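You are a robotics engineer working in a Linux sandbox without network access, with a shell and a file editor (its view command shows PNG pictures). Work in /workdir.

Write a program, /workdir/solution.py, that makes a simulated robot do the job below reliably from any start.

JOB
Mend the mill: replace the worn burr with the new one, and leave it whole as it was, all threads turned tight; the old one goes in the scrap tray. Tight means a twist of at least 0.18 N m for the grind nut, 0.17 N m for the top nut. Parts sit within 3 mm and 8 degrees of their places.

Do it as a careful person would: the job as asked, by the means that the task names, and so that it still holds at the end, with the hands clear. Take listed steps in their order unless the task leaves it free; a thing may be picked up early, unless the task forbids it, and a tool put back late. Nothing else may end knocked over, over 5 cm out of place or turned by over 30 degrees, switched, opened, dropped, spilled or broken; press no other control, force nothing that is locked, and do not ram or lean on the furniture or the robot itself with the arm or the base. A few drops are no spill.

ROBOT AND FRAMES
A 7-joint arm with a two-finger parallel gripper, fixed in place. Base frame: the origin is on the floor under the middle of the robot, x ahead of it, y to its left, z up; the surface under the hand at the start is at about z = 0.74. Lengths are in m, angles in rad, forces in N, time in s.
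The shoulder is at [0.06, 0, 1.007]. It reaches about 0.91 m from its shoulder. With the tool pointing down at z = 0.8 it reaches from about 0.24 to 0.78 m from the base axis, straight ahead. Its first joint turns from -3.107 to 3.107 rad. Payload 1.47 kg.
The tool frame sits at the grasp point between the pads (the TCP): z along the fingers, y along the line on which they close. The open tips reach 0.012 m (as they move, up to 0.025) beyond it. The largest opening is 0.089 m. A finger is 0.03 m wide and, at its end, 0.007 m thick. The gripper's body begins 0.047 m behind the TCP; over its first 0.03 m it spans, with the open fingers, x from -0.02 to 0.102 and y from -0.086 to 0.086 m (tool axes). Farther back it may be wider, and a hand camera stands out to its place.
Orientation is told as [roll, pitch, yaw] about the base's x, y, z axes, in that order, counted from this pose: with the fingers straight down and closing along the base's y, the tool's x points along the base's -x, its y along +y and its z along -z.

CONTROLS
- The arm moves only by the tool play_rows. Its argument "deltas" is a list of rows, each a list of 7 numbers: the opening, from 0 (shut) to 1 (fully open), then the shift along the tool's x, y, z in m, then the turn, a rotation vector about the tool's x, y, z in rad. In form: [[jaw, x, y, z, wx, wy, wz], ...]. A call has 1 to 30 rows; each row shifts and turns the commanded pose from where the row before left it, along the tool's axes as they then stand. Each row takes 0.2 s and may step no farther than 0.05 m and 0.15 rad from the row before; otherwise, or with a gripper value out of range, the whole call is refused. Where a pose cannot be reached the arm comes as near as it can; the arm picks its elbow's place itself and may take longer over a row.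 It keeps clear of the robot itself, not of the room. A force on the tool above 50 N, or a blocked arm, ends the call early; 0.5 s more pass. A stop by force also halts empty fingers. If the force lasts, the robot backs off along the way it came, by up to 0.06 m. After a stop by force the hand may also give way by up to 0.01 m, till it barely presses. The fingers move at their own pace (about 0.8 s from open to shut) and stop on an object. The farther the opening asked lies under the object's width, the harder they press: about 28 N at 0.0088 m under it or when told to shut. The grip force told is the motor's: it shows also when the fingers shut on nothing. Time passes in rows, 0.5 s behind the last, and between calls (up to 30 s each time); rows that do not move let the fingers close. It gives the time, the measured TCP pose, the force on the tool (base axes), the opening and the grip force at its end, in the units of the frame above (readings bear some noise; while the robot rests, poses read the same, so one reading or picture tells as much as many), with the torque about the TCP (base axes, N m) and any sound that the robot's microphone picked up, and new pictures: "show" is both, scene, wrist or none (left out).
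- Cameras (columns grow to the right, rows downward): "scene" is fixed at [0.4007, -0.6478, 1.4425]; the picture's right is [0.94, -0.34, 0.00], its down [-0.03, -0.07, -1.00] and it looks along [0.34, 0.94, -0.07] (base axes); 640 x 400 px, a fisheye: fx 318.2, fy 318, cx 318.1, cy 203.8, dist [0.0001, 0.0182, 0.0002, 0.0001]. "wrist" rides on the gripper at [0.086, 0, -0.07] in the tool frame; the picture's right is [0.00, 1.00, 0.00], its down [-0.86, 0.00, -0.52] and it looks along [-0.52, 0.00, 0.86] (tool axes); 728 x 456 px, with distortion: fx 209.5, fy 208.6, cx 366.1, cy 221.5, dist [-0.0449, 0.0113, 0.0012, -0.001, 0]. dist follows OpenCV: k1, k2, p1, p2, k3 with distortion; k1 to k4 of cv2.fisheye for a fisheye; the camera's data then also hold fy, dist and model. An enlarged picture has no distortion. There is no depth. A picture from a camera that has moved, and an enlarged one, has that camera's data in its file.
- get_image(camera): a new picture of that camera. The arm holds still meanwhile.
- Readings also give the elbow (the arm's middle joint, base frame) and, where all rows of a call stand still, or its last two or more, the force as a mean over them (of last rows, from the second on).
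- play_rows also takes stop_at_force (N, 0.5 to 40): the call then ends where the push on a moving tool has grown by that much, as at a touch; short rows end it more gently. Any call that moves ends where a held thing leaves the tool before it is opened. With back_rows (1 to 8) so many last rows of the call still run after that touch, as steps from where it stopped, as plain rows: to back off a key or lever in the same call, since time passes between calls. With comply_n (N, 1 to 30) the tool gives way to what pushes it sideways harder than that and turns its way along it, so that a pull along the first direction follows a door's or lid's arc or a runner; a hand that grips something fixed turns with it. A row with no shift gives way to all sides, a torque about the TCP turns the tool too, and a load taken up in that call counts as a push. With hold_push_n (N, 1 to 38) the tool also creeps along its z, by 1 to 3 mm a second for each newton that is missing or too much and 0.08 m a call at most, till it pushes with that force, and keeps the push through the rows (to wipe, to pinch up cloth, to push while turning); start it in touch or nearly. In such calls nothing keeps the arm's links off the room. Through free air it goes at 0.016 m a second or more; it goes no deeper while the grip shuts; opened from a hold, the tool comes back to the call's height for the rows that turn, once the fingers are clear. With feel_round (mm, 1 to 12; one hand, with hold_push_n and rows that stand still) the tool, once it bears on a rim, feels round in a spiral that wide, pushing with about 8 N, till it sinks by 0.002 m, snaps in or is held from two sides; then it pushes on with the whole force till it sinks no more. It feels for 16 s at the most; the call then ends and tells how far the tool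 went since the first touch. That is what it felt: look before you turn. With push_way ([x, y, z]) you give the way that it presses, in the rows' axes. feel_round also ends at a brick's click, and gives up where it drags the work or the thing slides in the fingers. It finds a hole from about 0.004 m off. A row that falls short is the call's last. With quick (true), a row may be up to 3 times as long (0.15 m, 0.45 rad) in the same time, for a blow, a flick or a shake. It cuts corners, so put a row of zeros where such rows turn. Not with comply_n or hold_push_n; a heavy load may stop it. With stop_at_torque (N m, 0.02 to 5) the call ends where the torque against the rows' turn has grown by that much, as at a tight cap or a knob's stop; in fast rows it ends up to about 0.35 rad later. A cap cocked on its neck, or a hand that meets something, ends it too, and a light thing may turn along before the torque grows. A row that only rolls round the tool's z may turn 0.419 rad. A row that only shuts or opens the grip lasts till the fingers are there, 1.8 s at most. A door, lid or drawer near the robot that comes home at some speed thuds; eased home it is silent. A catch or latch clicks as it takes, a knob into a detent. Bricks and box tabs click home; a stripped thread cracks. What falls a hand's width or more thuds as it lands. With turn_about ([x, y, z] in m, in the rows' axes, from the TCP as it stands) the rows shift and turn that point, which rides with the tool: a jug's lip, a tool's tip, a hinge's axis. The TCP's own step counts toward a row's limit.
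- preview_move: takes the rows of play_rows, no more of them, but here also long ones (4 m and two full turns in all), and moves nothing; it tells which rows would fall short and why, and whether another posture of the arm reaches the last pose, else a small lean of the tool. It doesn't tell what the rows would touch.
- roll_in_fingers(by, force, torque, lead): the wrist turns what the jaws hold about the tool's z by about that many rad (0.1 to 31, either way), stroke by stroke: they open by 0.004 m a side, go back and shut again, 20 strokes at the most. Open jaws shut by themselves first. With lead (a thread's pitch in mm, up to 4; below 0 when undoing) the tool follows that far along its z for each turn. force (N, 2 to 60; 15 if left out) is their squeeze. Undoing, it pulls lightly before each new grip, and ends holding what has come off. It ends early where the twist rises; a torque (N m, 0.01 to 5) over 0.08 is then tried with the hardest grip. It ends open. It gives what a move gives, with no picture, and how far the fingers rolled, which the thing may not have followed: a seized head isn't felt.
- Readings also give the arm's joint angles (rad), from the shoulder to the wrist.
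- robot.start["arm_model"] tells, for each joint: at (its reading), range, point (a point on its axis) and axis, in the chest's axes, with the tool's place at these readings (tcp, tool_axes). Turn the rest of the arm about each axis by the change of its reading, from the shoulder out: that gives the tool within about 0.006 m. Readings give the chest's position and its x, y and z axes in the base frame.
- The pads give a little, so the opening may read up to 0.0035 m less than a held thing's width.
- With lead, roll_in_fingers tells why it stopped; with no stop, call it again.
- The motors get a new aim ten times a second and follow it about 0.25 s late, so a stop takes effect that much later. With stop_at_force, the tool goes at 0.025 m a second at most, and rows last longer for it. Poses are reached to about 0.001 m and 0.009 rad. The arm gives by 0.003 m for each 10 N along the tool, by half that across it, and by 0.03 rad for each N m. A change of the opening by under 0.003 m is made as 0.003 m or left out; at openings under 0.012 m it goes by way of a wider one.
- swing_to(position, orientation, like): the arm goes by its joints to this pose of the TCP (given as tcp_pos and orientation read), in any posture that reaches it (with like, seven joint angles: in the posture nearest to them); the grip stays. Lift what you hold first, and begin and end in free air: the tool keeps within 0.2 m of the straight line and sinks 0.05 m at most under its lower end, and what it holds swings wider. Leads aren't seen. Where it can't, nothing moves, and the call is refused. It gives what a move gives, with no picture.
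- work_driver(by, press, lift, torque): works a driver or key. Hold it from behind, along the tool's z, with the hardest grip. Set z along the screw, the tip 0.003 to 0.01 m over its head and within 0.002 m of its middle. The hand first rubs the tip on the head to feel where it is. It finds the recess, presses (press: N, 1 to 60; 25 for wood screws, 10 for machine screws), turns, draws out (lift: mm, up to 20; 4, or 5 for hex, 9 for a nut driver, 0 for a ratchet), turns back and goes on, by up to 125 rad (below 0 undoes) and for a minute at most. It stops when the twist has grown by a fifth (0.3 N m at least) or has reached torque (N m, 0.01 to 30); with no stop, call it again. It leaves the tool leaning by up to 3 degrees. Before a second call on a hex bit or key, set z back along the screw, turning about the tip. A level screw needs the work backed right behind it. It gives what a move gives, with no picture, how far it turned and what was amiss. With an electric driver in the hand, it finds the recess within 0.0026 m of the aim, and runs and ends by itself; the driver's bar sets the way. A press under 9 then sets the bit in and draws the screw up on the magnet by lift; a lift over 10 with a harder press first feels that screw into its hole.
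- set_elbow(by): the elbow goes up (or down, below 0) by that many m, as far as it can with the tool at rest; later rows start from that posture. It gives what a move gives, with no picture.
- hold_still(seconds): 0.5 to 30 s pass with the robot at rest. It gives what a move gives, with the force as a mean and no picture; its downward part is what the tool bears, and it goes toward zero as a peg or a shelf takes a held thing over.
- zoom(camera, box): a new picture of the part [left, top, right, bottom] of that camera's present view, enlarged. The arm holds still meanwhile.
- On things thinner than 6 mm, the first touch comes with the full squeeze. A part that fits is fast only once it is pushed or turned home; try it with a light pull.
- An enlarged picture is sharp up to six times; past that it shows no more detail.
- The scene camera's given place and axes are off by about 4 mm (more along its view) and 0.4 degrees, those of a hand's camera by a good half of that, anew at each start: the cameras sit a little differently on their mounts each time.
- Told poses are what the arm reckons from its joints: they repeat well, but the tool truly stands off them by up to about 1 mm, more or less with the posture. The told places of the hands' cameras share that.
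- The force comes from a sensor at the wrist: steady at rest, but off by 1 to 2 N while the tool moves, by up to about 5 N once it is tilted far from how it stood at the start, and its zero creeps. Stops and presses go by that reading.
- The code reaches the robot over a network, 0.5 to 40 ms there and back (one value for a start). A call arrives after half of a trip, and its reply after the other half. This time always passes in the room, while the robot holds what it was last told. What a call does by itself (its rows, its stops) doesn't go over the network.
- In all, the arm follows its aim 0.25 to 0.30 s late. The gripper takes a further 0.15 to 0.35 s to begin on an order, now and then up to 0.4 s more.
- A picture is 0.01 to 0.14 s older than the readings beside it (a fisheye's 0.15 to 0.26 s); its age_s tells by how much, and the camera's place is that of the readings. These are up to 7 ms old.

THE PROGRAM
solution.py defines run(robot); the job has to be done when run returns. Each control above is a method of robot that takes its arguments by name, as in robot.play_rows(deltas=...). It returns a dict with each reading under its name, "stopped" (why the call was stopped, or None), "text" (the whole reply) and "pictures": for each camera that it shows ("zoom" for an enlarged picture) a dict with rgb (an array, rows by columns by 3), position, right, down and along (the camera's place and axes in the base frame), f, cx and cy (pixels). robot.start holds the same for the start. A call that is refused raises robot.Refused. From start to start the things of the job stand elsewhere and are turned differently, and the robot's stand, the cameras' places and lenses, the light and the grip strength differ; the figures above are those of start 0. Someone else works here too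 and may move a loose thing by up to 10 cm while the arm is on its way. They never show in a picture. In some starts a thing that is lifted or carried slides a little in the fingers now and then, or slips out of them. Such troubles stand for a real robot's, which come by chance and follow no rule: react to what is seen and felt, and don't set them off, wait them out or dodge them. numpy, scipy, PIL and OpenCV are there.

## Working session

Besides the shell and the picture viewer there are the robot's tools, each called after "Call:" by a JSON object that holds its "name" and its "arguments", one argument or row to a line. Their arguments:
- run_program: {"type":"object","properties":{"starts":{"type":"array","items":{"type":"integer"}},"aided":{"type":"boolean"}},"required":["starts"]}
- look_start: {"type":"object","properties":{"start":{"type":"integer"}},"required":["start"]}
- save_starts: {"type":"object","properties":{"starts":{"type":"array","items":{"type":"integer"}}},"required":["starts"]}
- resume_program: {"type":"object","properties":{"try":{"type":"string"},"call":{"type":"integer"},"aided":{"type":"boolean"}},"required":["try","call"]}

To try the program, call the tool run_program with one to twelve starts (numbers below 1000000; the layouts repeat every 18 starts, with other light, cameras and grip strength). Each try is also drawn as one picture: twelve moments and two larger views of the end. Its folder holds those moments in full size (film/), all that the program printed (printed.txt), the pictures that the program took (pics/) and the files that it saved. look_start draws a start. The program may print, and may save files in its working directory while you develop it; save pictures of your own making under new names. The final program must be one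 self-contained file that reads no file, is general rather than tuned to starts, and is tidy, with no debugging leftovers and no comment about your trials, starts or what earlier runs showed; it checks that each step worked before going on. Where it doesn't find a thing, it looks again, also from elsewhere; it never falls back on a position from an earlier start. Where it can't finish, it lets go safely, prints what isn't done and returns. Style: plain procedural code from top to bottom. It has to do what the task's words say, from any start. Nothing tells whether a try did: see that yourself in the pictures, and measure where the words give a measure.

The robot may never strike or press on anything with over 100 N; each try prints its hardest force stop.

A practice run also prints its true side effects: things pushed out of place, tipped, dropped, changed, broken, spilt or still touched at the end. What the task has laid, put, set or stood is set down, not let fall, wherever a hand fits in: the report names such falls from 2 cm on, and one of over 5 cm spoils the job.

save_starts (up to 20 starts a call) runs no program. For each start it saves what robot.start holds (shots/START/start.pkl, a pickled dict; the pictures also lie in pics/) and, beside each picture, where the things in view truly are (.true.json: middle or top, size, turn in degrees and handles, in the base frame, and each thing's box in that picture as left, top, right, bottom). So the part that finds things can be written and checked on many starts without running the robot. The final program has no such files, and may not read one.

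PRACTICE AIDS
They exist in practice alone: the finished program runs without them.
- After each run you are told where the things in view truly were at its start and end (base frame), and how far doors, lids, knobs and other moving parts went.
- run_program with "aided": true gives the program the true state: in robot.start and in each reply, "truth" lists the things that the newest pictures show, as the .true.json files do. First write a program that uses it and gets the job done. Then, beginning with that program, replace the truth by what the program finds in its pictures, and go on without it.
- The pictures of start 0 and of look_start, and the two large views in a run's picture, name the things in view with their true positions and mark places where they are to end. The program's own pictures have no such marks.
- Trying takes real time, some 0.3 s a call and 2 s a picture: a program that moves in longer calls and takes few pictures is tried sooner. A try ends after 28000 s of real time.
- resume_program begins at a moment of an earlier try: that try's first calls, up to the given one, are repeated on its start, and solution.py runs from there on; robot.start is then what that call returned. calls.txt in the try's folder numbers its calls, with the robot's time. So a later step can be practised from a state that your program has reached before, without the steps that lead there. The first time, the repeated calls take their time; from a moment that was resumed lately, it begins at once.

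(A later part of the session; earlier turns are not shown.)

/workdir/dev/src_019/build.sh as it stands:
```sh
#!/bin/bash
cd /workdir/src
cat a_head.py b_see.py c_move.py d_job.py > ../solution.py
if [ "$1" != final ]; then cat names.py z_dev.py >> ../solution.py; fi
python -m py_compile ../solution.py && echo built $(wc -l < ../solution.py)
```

View /tmp/c.png

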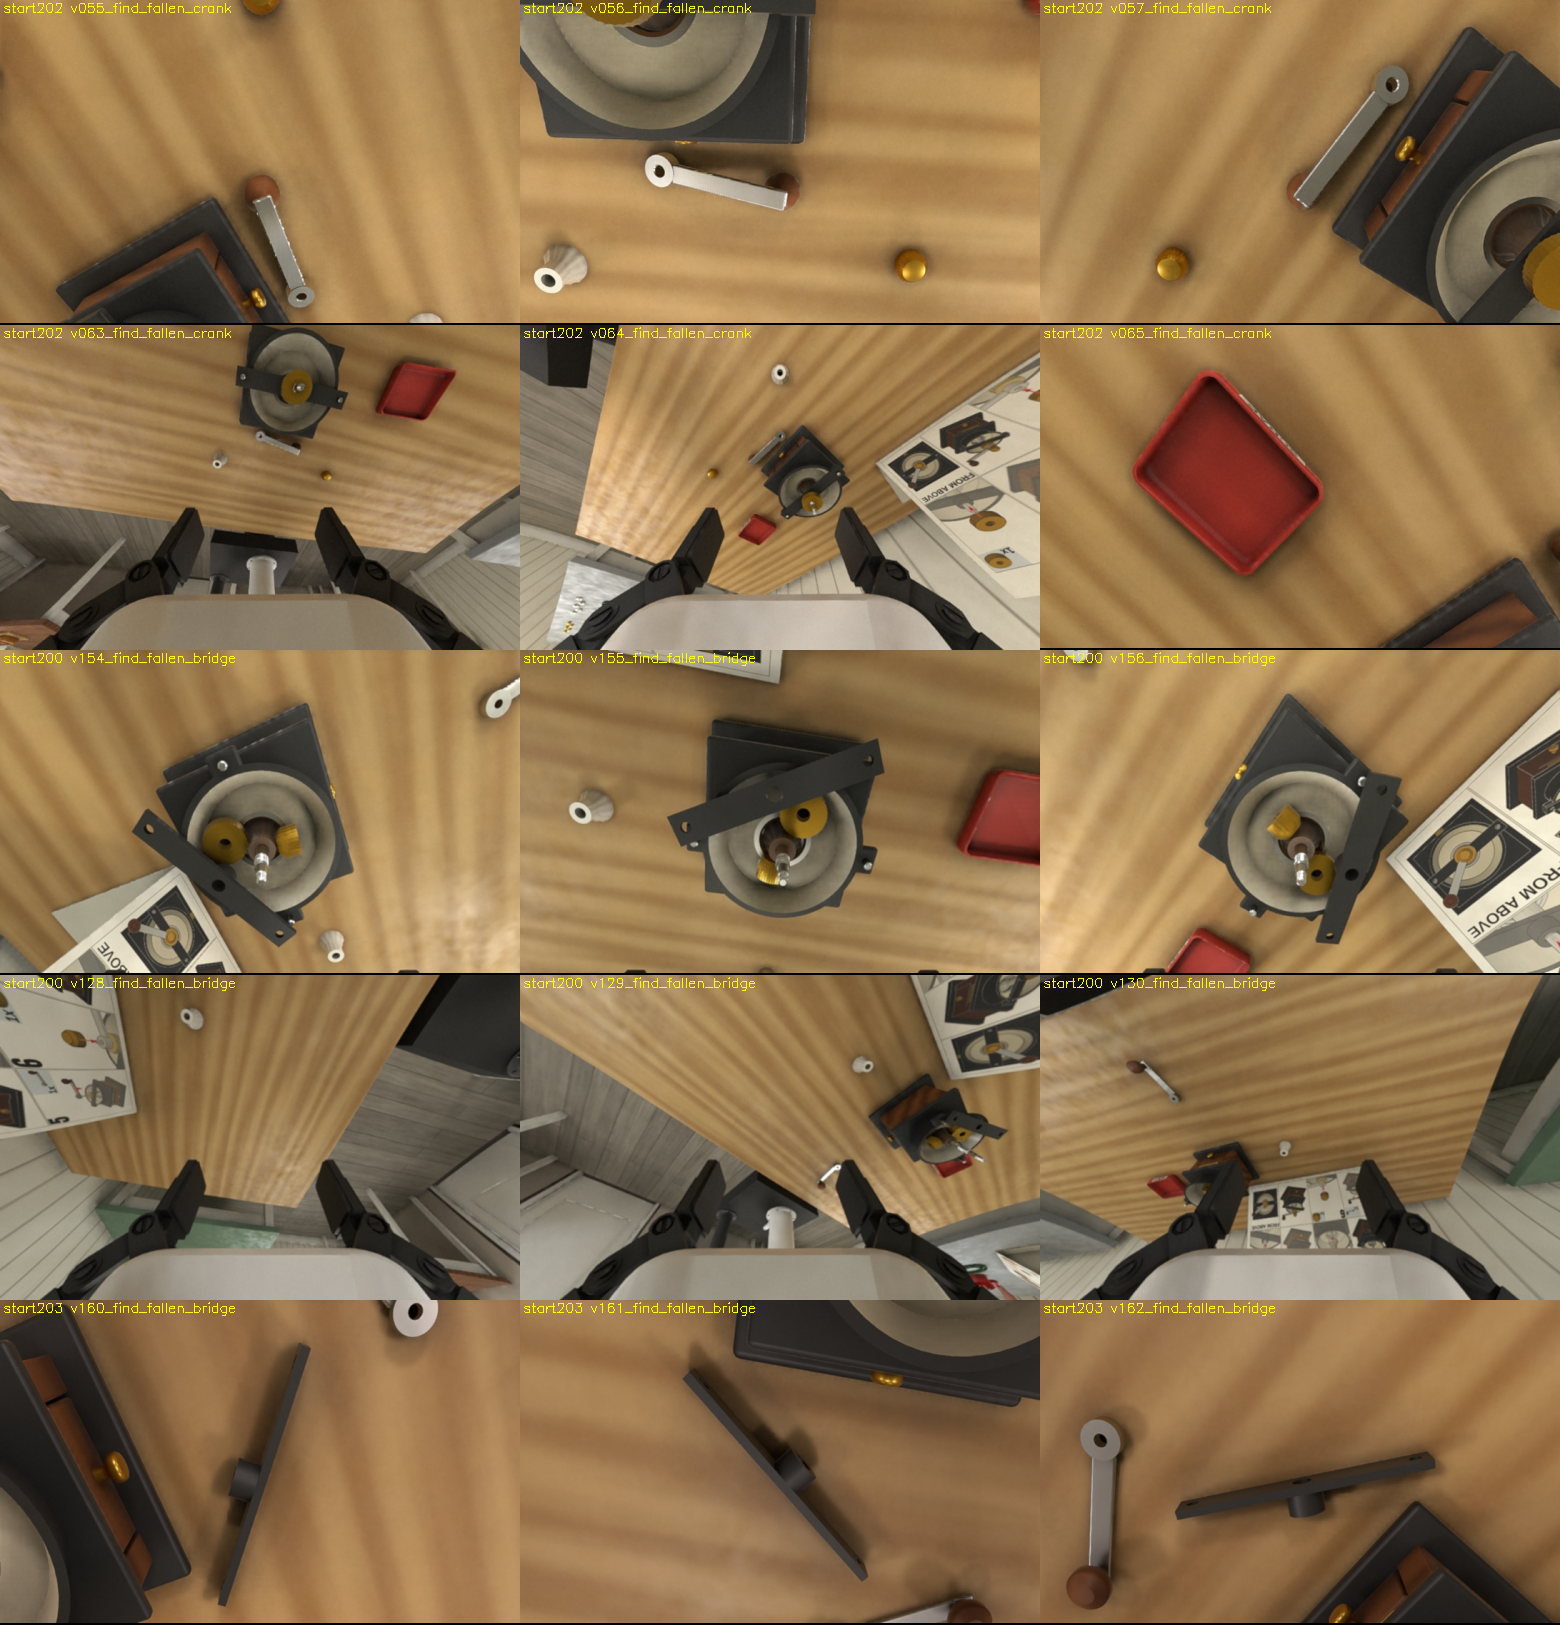

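```bash
cd /workdir; ls; ls src dev runs | head -100; wc -l src/*.py; cat src/build.sh; cat /tmp/cfg.py
```

```text
__pycache__
dev
pics
runs
shots
solution.py
src
start0
dev:
aided.py
base.py
cr.py
cz.py
ds.py
final_v1.py
g1.py
g2.py
g3.py
g4.py
g5.py
g6.py
g7.py
g8.py
g9.py
lib.py
mont.py
odd.py
sheet.py
solution_aided.py
src_019
src_027
t.png
t1.py
t10.py
t11.py
t12.py
t2.py
t3.py
t4.py
t5.py
t6.py
t7.py
t8.py
t9.py
tq.py
trace.py
v0.py

runs:
002_start0
003_start0
004_start0
005_start0
006_start0
007_start0
007_start1
007_start2
007_start3
008_start0
009_start0
010_start0
011_start0
012_start0
013_start0
014_start0
015_start0
016_start0
017_start0
017_start1
017_start10
017_start15
017_start16
017_start2
017_start3
017_start4
017_start5
017_start6
017_start7
017_start8
018_start0
019_start0
019_start1
019_start2
019_start3
020_start1
020_start10
020_start11
020_start12
020_start15
020_start16
020_start4
020_start5
020_start6
020_start7
020_start8
020_start9
021_start0
021_start2
021_start3
021_start4
021_start5
021_start6
022_start0
022_start2
022_start3
022_start4
022_start5
022_start6
  216 src/a_head.py
  173 src/b_see.py
  124 src/b_stray.py
  140 src/c_move.py
  825 src/d_job.py
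    2 src/names.py
   20 src/x_break.py
   61 src/x_drop.py
   63 src/x_point.py
   51 src/x_seat.py
   72 src/x_seat2.py
   73 src/x_seat3.py
   32 src/x_slip.py
   50 src/x_tight.py
   82 src/z_dev.py
 1984 total
#!/bin/bash
cd /workdir/src
cat a_head.py b_see.py b_stray.py c_move.py d_job.py > ../solution.py
if [ "$1" != final ]; then cat names.py z_dev.py $1 >> ../solution.py; fi
python -m py_compile ../solution.py && echo built $(wc -l < ../solution.py)

_SEED=0; _TMAX=1500; _PMILL=0.3
_P={'top nut':0.9,'crank':0.6,'grind nut':0.5,'bridge':0.3,'new burr':0.8,'worn burr':0.6}
```

```bash
cd /workdir/src; cat a_head.py b_see.py
```

```text
"""Mend the coffee mill: strip its shaft, swap the burr and build the mill up again.

Everything is found with the wrist camera: roughly by its colours, then exactly by
its edges. Poses are 4 x 4 matrices in the base frame. The frame of a part has its
origin in the middle of its underside, on the axis of its hole, with z up.
"""
from itertools import product
from types import SimpleNamespace

import cv2
import numpy as np
from numpy.linalg import inv, norm
from scipy.ndimage import gaussian_filter, gaussian_filter1d, map_coordinates
from scipy.optimize import least_squares, minimize
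from scipy.spatial.transform import Rotation

TABLE = 0.74
RIM = TABLE + 0.125         # the hopper's rim
HOPPER_FLOOR = TABLE + 0.101
SHAFT_TOP = TABLE + 0.182
HOVER = TABLE + 0.29        # height of the empty hand between two places
CARRY = TABLE + 0.20        # height of a held part's underside between two places
SHOULDER = np.array([0.06, 0, 1.007])
REACH = 0.635               # of the wrist from the shoulder, with a margin
FULL_OPENING = 0.089
STROKE = 4.1                # the turn that the wrist gives a nut with one grip
DRAG = 0.15                 # how far the top nut drags the crank round as it is run down
PROBES = 0.0007 * np.array([[0, 0], [1, 0], [-1, 0], [0, 1], [0, -1], [2, 0], [-2, 0],
                            [1, 1], [-1, -1], [1, -1], [-1, 1], [3, 0], [-3, 0]])
SIDES = (0, 1.6, -1.6)      # where the camera stands for one look after another
DOWN = np.diag([1.0, -1.0, -1.0, 1.0])

state = SimpleNamespace()


class Failed(Exception):
    """A step cannot be done."""


class Slipped(Exception):
    """The held part has left the fingers."""


class Covered(Exception):
    """A part has fallen into the hopper, where the bridge keeps the fingers from it."""


# ---------------------------------------------------------------- geometry

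def motion(shift=(0, 0, 0), turn=(0, 0, 0)):
    matrix = np.eye(4)
    matrix[:3, :3] = Rotation.from_rotvec(turn).as_matrix()
    matrix[:3, 3] = shift
    return matrix


def level(xy, z, yaw=0.0):
    return motion([xy[0], xy[1], z], [0, 0, yaw])


def raised(pose, by):
    return motion([0, 0, by]) @ pose


def turned(pose, turn, pivot):
    """The pose turned by a rotation vector about a point, both in the base frame."""
    return motion(pivot, turn) @ motion(-np.asarray(pivot)) @ pose


def transform(pose, points):
    return np.asarray(points) @ pose[:3, :3].T + pose[:3, 3]


def wrap(angle):
    return (angle + np.pi) % (2 * np.pi) - np.pi


def heading(angle):
    return np.array([np.cos(angle), np.sin(angle)])


def yaw_of(pose):
    return np.arctan2(pose[1, 0], pose[0, 0])


def xy_of(pose):
    return pose[:2, 3].copy()


def azimuth(xy):
    return np.arctan2(xy[1] - SHOULDER[1], xy[0] - SHOULDER[0])


def ring(radius, z, count=16, x=0.0):
    """Points of a level circle, each followed by its outward normal."""
    angles = np.arange(count) * 2 * np.pi / count
    normals = np.stack([np.cos(angles), np.sin(angles), 0 * angles], axis=1)
    return np.hstack([normals * radius + [x, 0, z], normals])


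def rails(x0, x1, y, z, count=12):
    """Points of two level lines along x, at +y and -y, with their outward normals."""
    return np.array([[x, side * y, z, 0, side, 0]
                     for side in (1, -1) for x in np.linspace(x0, x1, count)])


def ends(x, y, z, count=4):
    """Points of two level lines across x, at +x and -x, with their outward normals."""
    return rails(-y, y, x, z, count)[:, [1, 0, 2, 4, 3, 5]]


def lathe(*profile, x=0.0):
    """Corners of a convex piece that is round about z, from its radii at some heights."""
    return np.vstack([ring(radius, z, 20, x)[:, :3] for radius, z in profile])


def plate(x0, x1, y, z):
    """Points that cover a level rectangle."""
    return np.array([[x, side, z] for x in np.linspace(x0, x1, int((x1 - x0) / 0.009) + 2)
                     for side in np.linspace(-y, y, int(2 * y / 0.009) + 2)])


def block(x0, x1, y, z0, z1):
    return np.array([[x, side * y, z] for x in (x0, x1) for side in (1, -1) for z in (z0, z1)])


# ---------------------------------------------------------------- the things
# look: colours that points show (weight above 0) or do not show (below 0).
# edges: outlines for the exact fit. seat: height of the underside on the mill.
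# hold: height of the TCP over the underside. thread: rise of a nut till it is free.
# twist: the torque that a nut must have. step: one small turn while it is tightened.
# body: convex pieces by colour. handles: where a fallen part can be gripped, each as
# its middle, the ways to close on it, its width and the height that fingers stay over.

MILL_LOOK = [("light", 0.8, ring(0.053, 0, 48)), ("light", -0.8, ring(0.060, 0, 48)),
             ("grey", 0.2, ring(0.045, 0)), ("dark", 0.3, ring(0.068, -0.04, 24)),
             ("wood", 0.4, ring(0.15, -0.125, 24)), ("brass", 0.2, ring(0.008, 0.04, 8))]
RIM_EDGES = ring(0.057, 0, 120)
PINS_LOOK = [("pale", 1, np.vstack([ring(0.001, 0.010, 4, x) for x in (-0.066, 0.066)])),
             ("dark", 1, np.vstack([ring(0.006, 0.006, 8, x) for x in (-0.066, 0.066)])),
             ("dark", 1, np.vstack([rails(x, 1.7 * x, 0.008, 0.006) for x in (-0.03, 0.03)]))]
PIN_EDGES = np.vstack([ring(0.003, 0.0095, 24, x) for x in (-0.066, 0.066)])
ARM_LOOK = [("brown", 1, ring(0.006, 0.026, 8, 0.086)), ("red", -1, ring(0.006, 0.026, 8, 0.086)),
            ("pale", 1, rails(0.025, 0.065, 0.003, 0.005))]
ARM_EDGES = rails(0.022, 0.068, 0.007, 0.005, 20)

MILL_PIECES = [block(-0.078, 0.078, 0.078, -0.125, -0.112), block(-0.012, 0.012, 0.086, -0.1, -0.078),
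               block(-0.067, 0.067, 0.067, -0.112, -0.04), block(-0.076, 0.076, 0.012, -0.01, 0),
               lathe((0.05, -0.04), (0.063, 0))]
HOPPER_STEPS = [lathe((0.056 - 0.004 * k, -0.002 - 0.0073 * k)) for k in range(4)]
BURR_PIECES = [lathe((0.017, 0), (0.017, 0.002), (0.0105, 0.015)),
               lathe((0.0105, 0.015), (0.0105, 0.034))]
ANY_WAY = [(0, 0, angle) for angle in np.arange(48) * np.pi / 24]
ACROSS = [(0, 0, 0), (0, 0, np.pi)]
ENDWISE = [(np.pi / 2, 0, 0), (-np.pi / 2, 0, 0)]

TRAY = SimpleNamespace(
    name="scrap tray", symmetry=2,
    body={"red": [block(-0.055, 0.055, 0.004, 0, 0.024) + [0, y, 0] for y in (-0.045, 0.045)]
          + [block(x - 0.004, x + 0.004, 0.045, 0, 0.024) for x in (-0.055, 0.055)]},
    look=[("red", 1, np.vstack([rails(-0.045, 0.045, 0.037, 0.008), ends(0.047, 0.03, 0.008, 8)])),
          ("red", -1, np.vstack([rails(-0.06, 0.06, 0.054, 0.008), ends(0.064, 0.05, 0.008, 8)]))])
TOP_NUT = SimpleNamespace(
    name="top nut", width=0.025, bore=0.0038, seat=TABLE + 0.171, hold=0.026, symmetry=0,
    pitch=0.001, thread=0.006, twist=0.17, step=0.33,
    body={"brass": [lathe((0.0125, 0), (0.0125, 0.011), (0.009, 0.017), (0.003, 0.019))]},
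    handles=[((0, 0, 0.0055), ANY_WAY, 0.025, -1), ((0, 0, 0.0095), ENDWISE, 0.019, -1)],
    look=[("brass", 1, np.vstack([ring(0.004, 0.010, 6), ring(0.009, 0.010)])),
          ("brass", -0.8, ring(0.017, 0.008)), ("grey", -0.4, ring(0.02, 0.004))],
    edges=ring(0.009, 0.017, 72))
CRANK = SimpleNamespace(
    name="crank", width=0.022, bore=0.0037, seat=TABLE + 0.159, hold=0.0255, symmetry=1, thread=0,
    body={"rust": [lathe((0.005, 0.006), (0.013, 0.022), (0.010, 0.031), (0.003, 0.036), x=0.086)],
          "grey": [lathe((0.011, 0), (0.011, 0.012)), block(0, 0.093, 0.007, 0, 0.005)]},
    handles=[((0, 0, 0.006), ACROSS, 0.022, -1), ((0.086, 0, 0.022), ANY_WAY, 0.025, 0.006),
             ((0.05, 0, 0.0025), ACROSS, 0.014, -1)],
    look=[("grey", 0.6, np.vstack([ring(0.008, 0.010, 12), rails(0.015, 0.065, 0.003, 0.005)])),
          ("brown", 0.4, ring(0.005, 0.024, 8, 0.086)),
          ("grey", -1, np.vstack([ring(0.017, 0.008)[3:-2], rails(0.025, 0.07, 0.013, 0.005)]))],
    edges=np.vstack([ring(0.011, 0.012, 48), ring(0.0037, 0.012, 24), ARM_EDGES]))
GRIND_NUT = SimpleNamespace(
    name="grind nut", width=0.036, bore=0.0053, seat=TABLE + 0.143, hold=0.0255, symmetry=0,
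    pitch=0.0015, thread=0.009, twist=0.18, step=0.11,
    body={"brass": [lathe((0.018, 0), (0.018, 0.012))]},
    handles=[((0, 0, 0.006), ANY_WAY, 0.036, -1), ((0, 0, 0.006), ENDWISE, 0.012, -1)],
    look=[("brass", 1, np.vstack([ring(0.010, 0.010), ring(0.015, 0.009)])),
          ("brass", -0.8, ring(0.024, 0.006)), ("grey", -0.4, ring(0.026, 0.004))],
    edges=np.vstack([ring(0.018, 0.012, 60), ring(0.00533, 0.012, 36)]))
BRIDGE = SimpleNamespace(
    name="bridge", width=0.022, bore=0.0055, seat=RIM, hold=0.0255, symmetry=2, thread=0,
    body={"grey": [lathe((0.011, 0), (0.011, 0.018)), block(-0.075, 0.075, 0.011, 0, 0.005)]},
    handles=[((0, 0, 0.009), ACROSS, 0.022, -1), ((0, 0, 0.014), ANY_WAY, 0.022, 0.007)],
    look=[("grey", 0.8, rails(-0.071, 0.071, 0.007, 0.005, 16)), ("dark", 0.2, ring(0.005, 0.016)),
          ("grey", -0.6, rails(-0.07, 0.07, 0.018, 0.004)), ("grey", -0.4, ends(0.081, 0.008, 0.004))],
    edges=np.vstack([ring(0.011, 0.018, 36), ring(0.0055, 0.018, 36), ends(0.075, 0.008, 0.005, 8),
                     rails(0.022, 0.072, 0.011, 0.005), rails(-0.072, -0.03, 0.011, 0.005)]))
NEW_BURR = SimpleNamespace(
    name="new burr", width=0.021, bore=0.0055, seat=TABLE + 0.091, hold=0.049, symmetry=0, thread=0,
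    body={"grey": BURR_PIECES},
    handles=[((0, 0, 0.026), ANY_WAY, 0.021, 0.014), ((0, 0, 0.012), ANY_WAY, 0.034, -1),
             ((0, 0, 0.017), ENDWISE, 0.034, -1)],
    look=[("grey", 0.7, ring(0.013, 0.004)), ("pale", 0.3, ring(0.008, 0.034, 8)),
          ("grey", -1, ring(0.025, 0.010))],
    edges=np.vstack([ring(0.0105, 0.034, 60), ring(0.00545, 0.034, 36)]))
WORN_BURR = SimpleNamespace(**{
    **vars(NEW_BURR), "name": "worn burr", "body": {"rust": BURR_PIECES},
    "look": [("rust", 1, np.vstack([ring(0.013, 0.004), ring(0.008, 0.020, 8)])),
             ("rust", -1, ring(0.025, 0.010))]})
PARTS = [TOP_NUT, CRANK, GRIND_NUT, BRIDGE, WORN_BURR, NEW_BURR]

# The undersides of the hand's body and of its camera, and the tilts that the hand can take at the table.
PALM = np.vstack([plate(-0.021, 0.021, 0.08, -0.046), plate(0.03, 0.103, 0.022, -0.046),
                  plate(-0.06, 0.04, 0.045, -0.078)])
TILTS = np.array([DOWN @ motion(turn=[0, pitch, 0]) for pitch in np.arange(-10, 24) * 0.05]
                 + [DOWN @ motion(turn=[lean, 0, 0]) for lean in (-0.7, 0.7)])


# ---------------------------------------------------------------- seeing

def view_of(picture):
    """A picture with its lens and the pose that is told for its camera."""
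    camera = np.eye(4)
    camera[:3, :3] = Rotation.from_matrix(
        np.transpose([picture["right"], picture["down"], picture["along"]])).as_matrix()
    camera[:3, 3] = picture["position"]
    return SimpleNamespace(
        camera=camera, dist=picture.get("dist"), colours=None,
        focal=np.array([picture["f"], picture.get("fy", picture["f"])]),
        centre=np.array([picture["cx"], picture["cy"]]),
        rgb=cv2.GaussianBlur(np.asarray(picture["rgb"], np.float32), (0, 0), 0.7))


def eye_of(view):
    """The camera's pose, corrected for the way it sits on its mount."""
    return view.camera @ state.mount


def project(view, points):
    """Pixels of points; those outside the lens's field land far off the picture."""
    local = transform(inv(eye_of(view)), points)
    x, y = (np.clip(local[..., k] / np.maximum(local[..., 2], 1e-4), -4, 4) for k in (0, 1))
    if view.dist is not None:
        k1, k2, p1, p2 = view.dist[:4]
        r2 = np.minimum(x * x + y * y, 6)
        gain = 1 + k1 * r2 + k2 * r2 * r2
        x, y = (x * gain + 2 * p1 * x * y + p2 * (r2 + 2 * x * x),
                y * gain + 2 * p2 * x * y + p1 * (r2 + 2 * y * y))
    return np.stack([x, y], axis=-1) * view.focal + view.centre


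def sample(image, pixels, mode="constant"):
    return map_coordinates(image, [pixels[..., 1], pixels[..., 0]], order=1, mode=mode)


def ramp(values, low, high):
    return np.clip((values - low) / (high - low), 0, 1)


def colours(view):
    """Maps from 0 to 1 of the colours that matter, judged against the table's wood."""
    if view.colours is None:
        red, green, blue = np.log(view.rgb + 12).transpose(2, 0, 1)
        tones = np.stack([green - red, blue - red, (red + green + blue) / 3])
        warm = (abs(tones[0] + 0.25) < 0.2) & (abs(tones[1] + 0.7) < 0.35) & (tones[2] > 3.8)
        wood = np.median(tones[:, warm] if warm.any() else tones.reshape(3, -1), axis=1)
        green, blue, light = tones - wood[:, None, None]
        grey = ramp(blue, 0.24, 0.36) * ramp(green, -0.05, 0.05)
        dark = grey * ramp(light, -0.35, -0.65)
        red = ramp(green, -0.32, -0.45)
        brown = ramp(green, -0.06, -0.14)
        rust = ramp(green - 0.35 * blue, -0.02, -0.045) * ramp(light, -0.1, -0.3) * (1 - red)
        brass = ramp(blue, -0.10, -0.28) * ramp(green, -0.3, -0.18)
        view.colours = dict(grey=grey, dark=dark, pale=grey - dark, red=red, brown=brown,
                            rust=rust, brass=brass, light=np.clip(light, -1.2, 0),
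                            wood=1 - np.max([grey, brown, brass], axis=0))
    return view.colours


def match(views, look, around, z, half, yaws=(0.0,), cell=0.002):
    """Where within half of around a thing standing at height z looks most like look.

    Returns the pose and its score (about 1 for a full match), a mean over the views.
    """
    margin = int(max(norm(points[:, :2], axis=1).max() for _, _, points in look) / cell) + 2
    size = 2 * int(half / cell) + 1
    axis = (np.arange(size + 2 * margin) - margin - size // 2) * cell
    x, y = np.meshgrid(around[0] + axis, around[1] + axis, indexing="ij")
    scores = np.zeros((len(yaws), size, size), np.float32)
    for colour, weight, points in look:
        for height in np.unique(points[:, 2]):
            plane = np.stack([x, y, np.full_like(x, z + height)], axis=-1)
            layer = np.mean([sample(colours(view)[colour], project(view, plane))
                             for view in views], axis=0) * weight / len(points)
            for score, yaw in zip(scores, yaws):
                shifts = transform(level((0, 0), 0, yaw), points[points[:, 2] == height, :3])
                for i, j in np.round(shifts[:, :2] / cell).astype(int) + margin:
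                    score += layer[i:i + size, j:j + size]
    smooth = scores + gaussian_filter(scores, 2, mode=("wrap", "nearest", "nearest"))
    k, i, j = np.unravel_index(smooth.argmax(), scores.shape)
    return level(around + axis[[i + margin, j + margin]], z, yaws[k]), float(scores[k, i, j])


def find_edges(view, points, normals, reach, darkening):
    """The strongest edge within reach of each point along its normal, and its contrast.

    With darkening, only edges count that get darker along the normal.
    """
    offsets = np.linspace(-reach, reach, 33)
    pixels = project(view, points[:, None] + normals[:, None] * offsets[:, None])
    profile = np.stack([sample(view.rgb[..., k], pixels, "nearest") for k in range(3)], axis=-1)
    slope = gaussian_filter1d(profile, 1.5, axis=1, order=1, mode="nearest")
    slope = -slope.sum(axis=-1) if darkening else norm(slope, axis=-1)
    peak = np.clip(slope.argmax(axis=1), 1, 31)
    rows = np.arange(len(points))
    before, top, after = (slope[rows, peak + k] for k in (-1, 0, 1))
    fraction = np.clip(0.5 * (before - after) / np.minimum(before - 2 * top + after, -1e-6), -1, 1)
    step = profile[rows, np.minimum(peak + 6, 32)] - profile[rows, np.maximum(peak - 6, 0)]
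    contrast = norm(step, axis=1) / (norm(profile[rows, peak], axis=1) + 30)
    seen = ((pixels > 1) & (pixels < np.array(view.rgb.shape[1::-1]) - 2)).all(axis=(1, 2))
    found = points + normals * (offsets[peak] + fraction * reach / 16)[:, None]
    return found, contrast * seen * (abs(peak - 16) < 15)


def fit(view, edges, start, slack, reach=0.003, darkening=False):
    """Move a pose from start till its edges lie on those of the picture.

    slack is how far it may well be off: three shifts and three turns in its own axes.
    Returns the pose and the share of the edges that the picture bears out.
    """
    eye = eye_of(view)[:3, 3]
    pixel = norm(start[:3, 3] - eye) / view.focal[0]
    change = np.zeros(6)

    def moved(change):
        return start @ motion(*np.split(change * slack, 2))

    def misfit(change):
        return (planes * (transform(moved(change), edges[:, :3]) - eye)).sum(axis=1)

    def residuals(change):
        return np.concatenate([weights * np.arcsinh(misfit(change) / scale), change])

    for width in (reach, reach / 2, reach / 4, reach / 4):
        width = max(width, 4 * pixel)
        pose = moved(change)
        normals = edges[:, 3:] @ pose[:3, :3].T
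        found, contrast = find_edges(view, transform(pose, edges[:, :3]), normals, width, darkening)
        planes = np.cross(found - eye, np.cross(pose[:3, 2], normals))
        planes /= norm(planes, axis=1, keepdims=True)
        scale = width / 10
        weights = ramp(contrast, 0.02, 0.1)
        for _ in range(4):
            change = least_squares(residuals, change, method="lm", max_nfev=20).x
            weights = ramp(contrast, 0.02, 0.1) / np.hypot(1, (misfit(change) / scale / 2) ** 2)
    close = abs(misfit(change)) < max(0.00015, 0.7 * pixel)
    return moved(change), float(np.mean(close & (contrast > 0.04)))


def best_fit(view, edges, starts, slack):
    return max((fit(view, edges, start, slack) for start in starts), key=lambda found: found[1])


def look():
    """A whole picture from the wrist. Where it shows bare table is kept in mind."""
    view = view_of(state.robot.get_image(camera="wrist")["pictures"]["wrist"])
    state.surveys.append(SimpleNamespace(**{
        **vars(view), "rgb": None, "colours": {"wood": colours(view)["wood"]}}))
    return view


def zoom(pose, edges, margin):
    """An enlarged picture, with the arm at rest, of edges that are expected at pose."""
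    note(state.robot.hold_still(seconds=0.5))
    lens = SimpleNamespace(**{**vars(state.lens), "camera": measured() @ state.lens.camera})
    points = transform(pose, edges[:, :3])
    pixels = project(lens, points[:, None] + ring(margin, 0, 8)[:, :3]).reshape(-1, 2)
    size = np.array(lens.rgb.shape[1::-1])
    low, high = np.clip(pixels.min(axis=0), 0, size), np.clip(pixels.max(axis=0), 0, size)
    half = np.maximum((high - low) / 2, 38)
    middle = np.clip((low + high) / 2, half, size - half)
    box = [int(value) for value in (*(middle - half), *(middle + half))]
    return view_of(state.robot.zoom(camera="wrist", box=box)["pictures"]["zoom"])


def bare(points, views):
    """For each point, whether some view sees the bare table through it."""
    return np.any([sample(colours(view)["wood"], project(view, points)) > 0.5
                   for view in views], axis=0)
```

```bash
cd /workdir/src; cat b_stray.py c_move.py
```

```text
# ---------------------------------------------------------------- seeing a part that lies anyhow

def pieces_of(thing):
    return [piece for pieces in thing.body.values() for piece in pieces]


def corners_of(thing, pose):
    return transform(pose, np.vstack(pieces_of(thing)))


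def patch_of(part):
    """The colour that a part is told by, and the middle and the area of its pieces in that colour."""
    colour, pieces = next(iter(part.body.items()))
    low, high = np.vstack(pieces).min(axis=0), np.vstack(pieces).max(axis=0)
    return SimpleNamespace(colour=colour, middle=(low + high) / 2, area=np.prod((high - low)[:2]))


def resting(thing, pose, z):
    """The pose, raised or lowered till the thing's lowest point is at height z."""
    return raised(pose, z - corners_of(thing, pose)[:, 2].min())


def floor_at(places):
    return np.where(norm(places - xy_of(state.mill), axis=-1) < 0.06, HOPPER_FLOOR, TABLE)


def silhouette(view, pose, pieces):
    mask = np.zeros(view.rgb.shape[:2], np.uint8)
    for corners in pieces:
        pixels = 16 * project(view, transform(pose, corners))
        cv2.fillConvexPoly(mask, cv2.convexHull(pixels.astype(np.int32)), 1, shift=4)
    return mask


def clues(view, part, shrink=1):
    """A view with maps of how far each pixel speaks for a colour of the part, or for an edge.

    Where another thing may show that colour, a pixel speaks neither for nor against it.
    """
    hidden = silhouette(view, state.mill, MILL_PIECES)
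    hopper = silhouette(view, state.mill, [lathe((0.056, 0))])
    for other in PARTS:
        if other is not part:
            covered = silhouette(view, other.pose, pieces_of(other))
            hidden, hopper = hidden | covered, hopper & (1 - covered)
    maps = {}
    for colour in part.body:
        unclear = hidden if colour == "grey" else hidden - hopper
        maps[colour] = (colours(view)[colour] - 0.4) * (1 - cv2.dilate(unclear, np.ones((5, 5))))
    size = (view.rgb.shape[1] // shrink, view.rgb.shape[0] // shrink)
    maps = {name: cv2.resize(image, size, interpolation=cv2.INTER_AREA)
            for name, image in {**maps, "edge": np.log(view.rgb + 12)}.items()}
    maps["edge"] = ramp(norm(np.gradient(maps["edge"], axis=(0, 1)), axis=(0, 3)), 0.03, 0.16) - 0.3
    scale = np.divide(size, view.rgb.shape[1::-1])
    return SimpleNamespace(camera=view.camera, dist=view.dist, focal=view.focal * scale,
                           centre=(view.centre + 0.5) * scale - 0.5, colours=maps, rgb=maps["edge"])


def blurred(view):
    maps = {name: cv2.GaussianBlur(image, (0, 0), 4) for name, image in view.colours.items()}
    return SimpleNamespace(**{**vars(view), "colours": maps})


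def patches(views, part, spot):
    """Places near spot with a patch of the part's colour of about its size, the nearest first."""
    patch, cell = patch_of(part), 0.003
    axis = np.arange(-100, 101) * cell
    places = np.stack(np.meshgrid(axis, axis), axis=-1) + spot
    points = np.dstack([places, floor_at(places) + 0.01])
    shown = sum(sample(clues(view, part).colours[patch.colour], project(view, points))
                for view in views) > 0.3
    _, _, stats, middles = cv2.connectedComponentsWithStats(shown.astype(np.uint8))
    found = [places[0, 0] + cell * middle for middle, area in zip(middles, stats[:, 4])
             if 0.25 < area * cell ** 2 / patch.area < 3]
    return sorted(found, key=lambda place: norm(place - spot))


def agreement(views, part, pose):
    """How well the pixels that the part would cover, and its edges, speak for it."""
    total = 0.0
    for view in views:
        covered = 0
        for colour, pieces in part.body.items():
            mask = silhouette(view, pose, pieces)
            total += view.colours[colour][mask > covered].sum()
            covered |= mask
        outline = covered > cv2.erode(covered, cv2.getStructuringElement(cv2.MORPH_CROSS, (3, 3)))
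        from_above = transform(inv(pose), eye_of(view)[:3, 3])[2] > 0
        face = transform(pose, (part.edges if from_above else ring(part.bore, 0, 24))[:, :3])
        edge = view.colours["edge"]
        total += 2 * edge[outline].sum() + 100 * sample(edge, project(view, face)).mean()
    return total


def fit_body(views, part, start, rounds):
    """Shift and turn a pose till the part agrees best with the views."""
    pivot = transform(start, patch_of(part).middle)

    def moved(change):
        return motion(0.005 * change[:3]) @ turned(start, 0.25 * change[3:], pivot)

    found = minimize(lambda change: -agreement(views, part, moved(change)), np.zeros(6),
                     method="Nelder-Mead",
                     options=dict(maxfev=rounds, initial_simplex=np.eye(7, 6) - 1 / 7))
    return moved(found.x)


def find_attitude(views, part, spots, floor):
    """The pose of a part that lies anyhow near one of the spots, and how well it stands out."""
    views = [clues(view, part, 3) for view in views]
    soft = [blurred(view) for view in views]
    rolls = np.arange(6) * np.pi / 3 if part.symmetry else np.arange(5) * np.pi / 4
    attitudes = [level((0, 0), 0, yaw) @ motion(turn=[roll, 0, 0]) @ motion(-patch_of(part).middle)
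                 for roll in rolls
                 for yaw in np.arange(24 if part.symmetry or 0 < roll < np.pi else 1) * np.pi / 12]
    poses = [level(spot, 0) @ resting(part, attitude, floor) for spot in spots for attitude in attitudes]
    for stage, keep, rounds in ((soft, 24, 80), (views, 8, 200), (views, 4, 300)):
        poses.sort(key=lambda pose: -agreement(stage, part, pose))
        poses = [fit_body(stage, part, pose, rounds) for pose in poses[:keep]]
    pose = max(poses, key=lambda pose: agreement(views, part, pose))
    area = sum(silhouette(view, pose, pieces_of(part)).sum() for view in views)
    return pose, agreement(views, part, pose) / (area + 100)

# ---------------------------------------------------------------- moving
# The hand's yaw is the way its camera side faces. state.aim is the commanded pose,
# state.held the part in the fingers and state.grip that part's pose in the hand.

def measured():
    pose = motion(state.reading["tcp_pos"])
    pose[:3, :3] = Rotation.from_euler("xyz", state.reading["orientation"]).as_matrix()
    return pose @ motion(turn=[0, np.pi, 0])


def note(reading):
    """Keep the robot's newest reading, and notice if the held part is gone."""
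    state.reading = reading
    part = state.held
    if part and state.opening == 0 and reading["finger_gap"] < 0.007:
        state.aim = measured()
        part.pose = state.aim @ state.grip
        let_go()
        raise Slipped(f"the {part.name} slipped out of the fingers")


def lean_and_yaw(hand):
    """The hand's lean from straight down, as a rotation vector, and its yaw."""
    axis = np.cross([0, 0, -1], hand[:3, 2])
    lean = axis / max(norm(axis), 1e-9) * np.arctan2(norm(axis), -hand[2, 2])
    return lean, yaw_of(motion(turn=-lean) @ hand)


def stretch(hand):
    """How far the arm has to reach from its shoulder for this pose."""
    wrist = hand[:3, 3] - 0.247 * hand[:3, 2] - SHOULDER
    return np.hypot(wrist @ hand[:3, 2], norm(np.cross(wrist, hand[:3, 2])) - 0.076)


def outward(xy, angle):
    """The rotation vector that swings the fingers away from the robot."""
    return angle * np.array([np.sin(azimuth(xy)), -np.cos(azimuth(xy)), 0])


def within_reach(hand, pivot):
    """The pose, leant outward about pivot as far as the arm needs to get there."""
    for angle in np.arange(0, 0.8, 0.02):
        leant = turned(hand, outward(pivot, angle), pivot)
        if stretch(leant) < REACH:
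            break
    return leant


def play(poses, openings, **stops):
    """Go through the poses, one row each. Returns whether the call was cut short."""
    rows, aim = [], state.aim
    for pose, opening in zip(poses, np.broadcast_to(openings, len(poses))):
        step = inv(aim) @ pose
        # The robot takes rows to four decimals; what is left over goes into the next row.
        row = np.round([*step[:3, 3], *Rotation.from_matrix(step[:3, :3]).as_rotvec()], 4)
        aim = aim @ motion(row[:3], row[3:])
        rows.append([float(opening / FULL_OPENING), *row.tolist()])
        state.opening = opening
    note(state.robot.play_rows(deltas=rows, **stops))
    stopped = bool(state.reading["stopped"])
    if stopped and "stop_at_force" in stops:
        way = aim[:3, 3] - state.aim[:3, 3]
        share = (measured() - state.aim)[:3, 3] @ way / max(way @ way, 1e-12)
        aim = motion(share * way) @ state.aim
    elif stopped:
        aim = measured()
    if norm((aim - measured())[:3, 3]) > 0.006:
        aim, stopped = measured(), True
    state.aim = aim
    return stopped


def move(target, opening=None, step=0.04, **stops):
    """Go straight to target, turning the way the wrist allows. Returns whether it stopped short."""
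    start = state.aim
    (lean0, yaw0), (lean1, yaw1) = lean_and_yaw(start), lean_and_yaw(target)
    wrist = state.reading["joint angles"][6] + wrap(azimuth(xy_of(target)) - azimuth(xy_of(start)))
    turn = wrap(yaw1 - yaw0)
    if abs(turn) > 0.3:
        turn = wrist - wrap(wrist - turn)
    shift = (target - start)[:3, 3]
    count = int(max(norm(shift) / step, np.hypot(turn, norm(lean1 - lean0)) / 0.14)) + 1
    poses = [motion(start[:3, 3] + share * shift, lean0 + share * (lean1 - lean0))
             @ motion(turn=[0, 0, yaw0 + share * turn]) @ DOWN
             for share in np.arange(1, count + 1) / count]
    opening = state.opening if opening is None else opening
    return any(play(poses[k:k + 30], opening, **stops) for k in range(0, count, 30))


def swing(hand):
    """Take this pose with the elbow up and the wrist unwound. Returns whether that was allowed."""
    bearing = azimuth(xy_of(hand))
    angles = Rotation.from_matrix((hand @ motion(turn=[0, np.pi, 0]))[:3, :3]).as_euler("xyz")
    like = [bearing, 0, 0, 1.5, 0, 1.5, wrap(bearing - lean_and_yaw(hand)[1])]
    try:
        note(state.robot.swing_to(position=hand[:3, 3].tolist(), orientation=angles.tolist(),
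                                  like=[float(angle) for angle in like]))
    except state.robot.Refused:
        return False
    state.aim = measured() if state.reading["stopped"] else hand
    return not state.reading["stopped"]


def fly(hand, opening=None):
    """Rise to the height of this pose, then go across to it; gently with a part in the hand."""
    step = 0.02 if state.held else 0.04
    rise = hand[2, 3] - state.aim[2, 3]
    if rise > 0.005:
        above = raised(state.aim, rise)
        move(within_reach(above, above[:3, 3]), step=step)
    move(within_reach(hand, hand[:3, 3]), opening, step)
    if state.reading["stopped"]:
        raise Failed("the arm was stopped on its way")


def hover(xy, yaw, opening=FULL_OPENING):
    """Bring the empty hand high over a place."""
    fly(level(xy, HOVER, yaw) @ DOWN, opening)
    swing(state.aim)


def carry(xy, yaw):
    """Bring the held part upright over a place, clear above the mill."""
    fly(level(xy, CARRY, yaw) @ inv(state.grip))


def rolls(start, angle, sink=0.0, step=0.41):
    """Poses that roll the hand about its own axis, clockwise as seen from above."""
    count = int(abs(angle) / step - 1e-6) + 1
    return [start @ motion([0, 0, sink * k / count], [0, 0, angle * k / count])
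            for k in range(1, count + 1)]


def let_go():
    """Open the fingers a little and draw them back from the held part."""
    part, state.held = state.held, None
    play([state.aim], part.width + 0.014)
    move(state.aim @ motion([0, 0, -0.045]), step=0.02)
```

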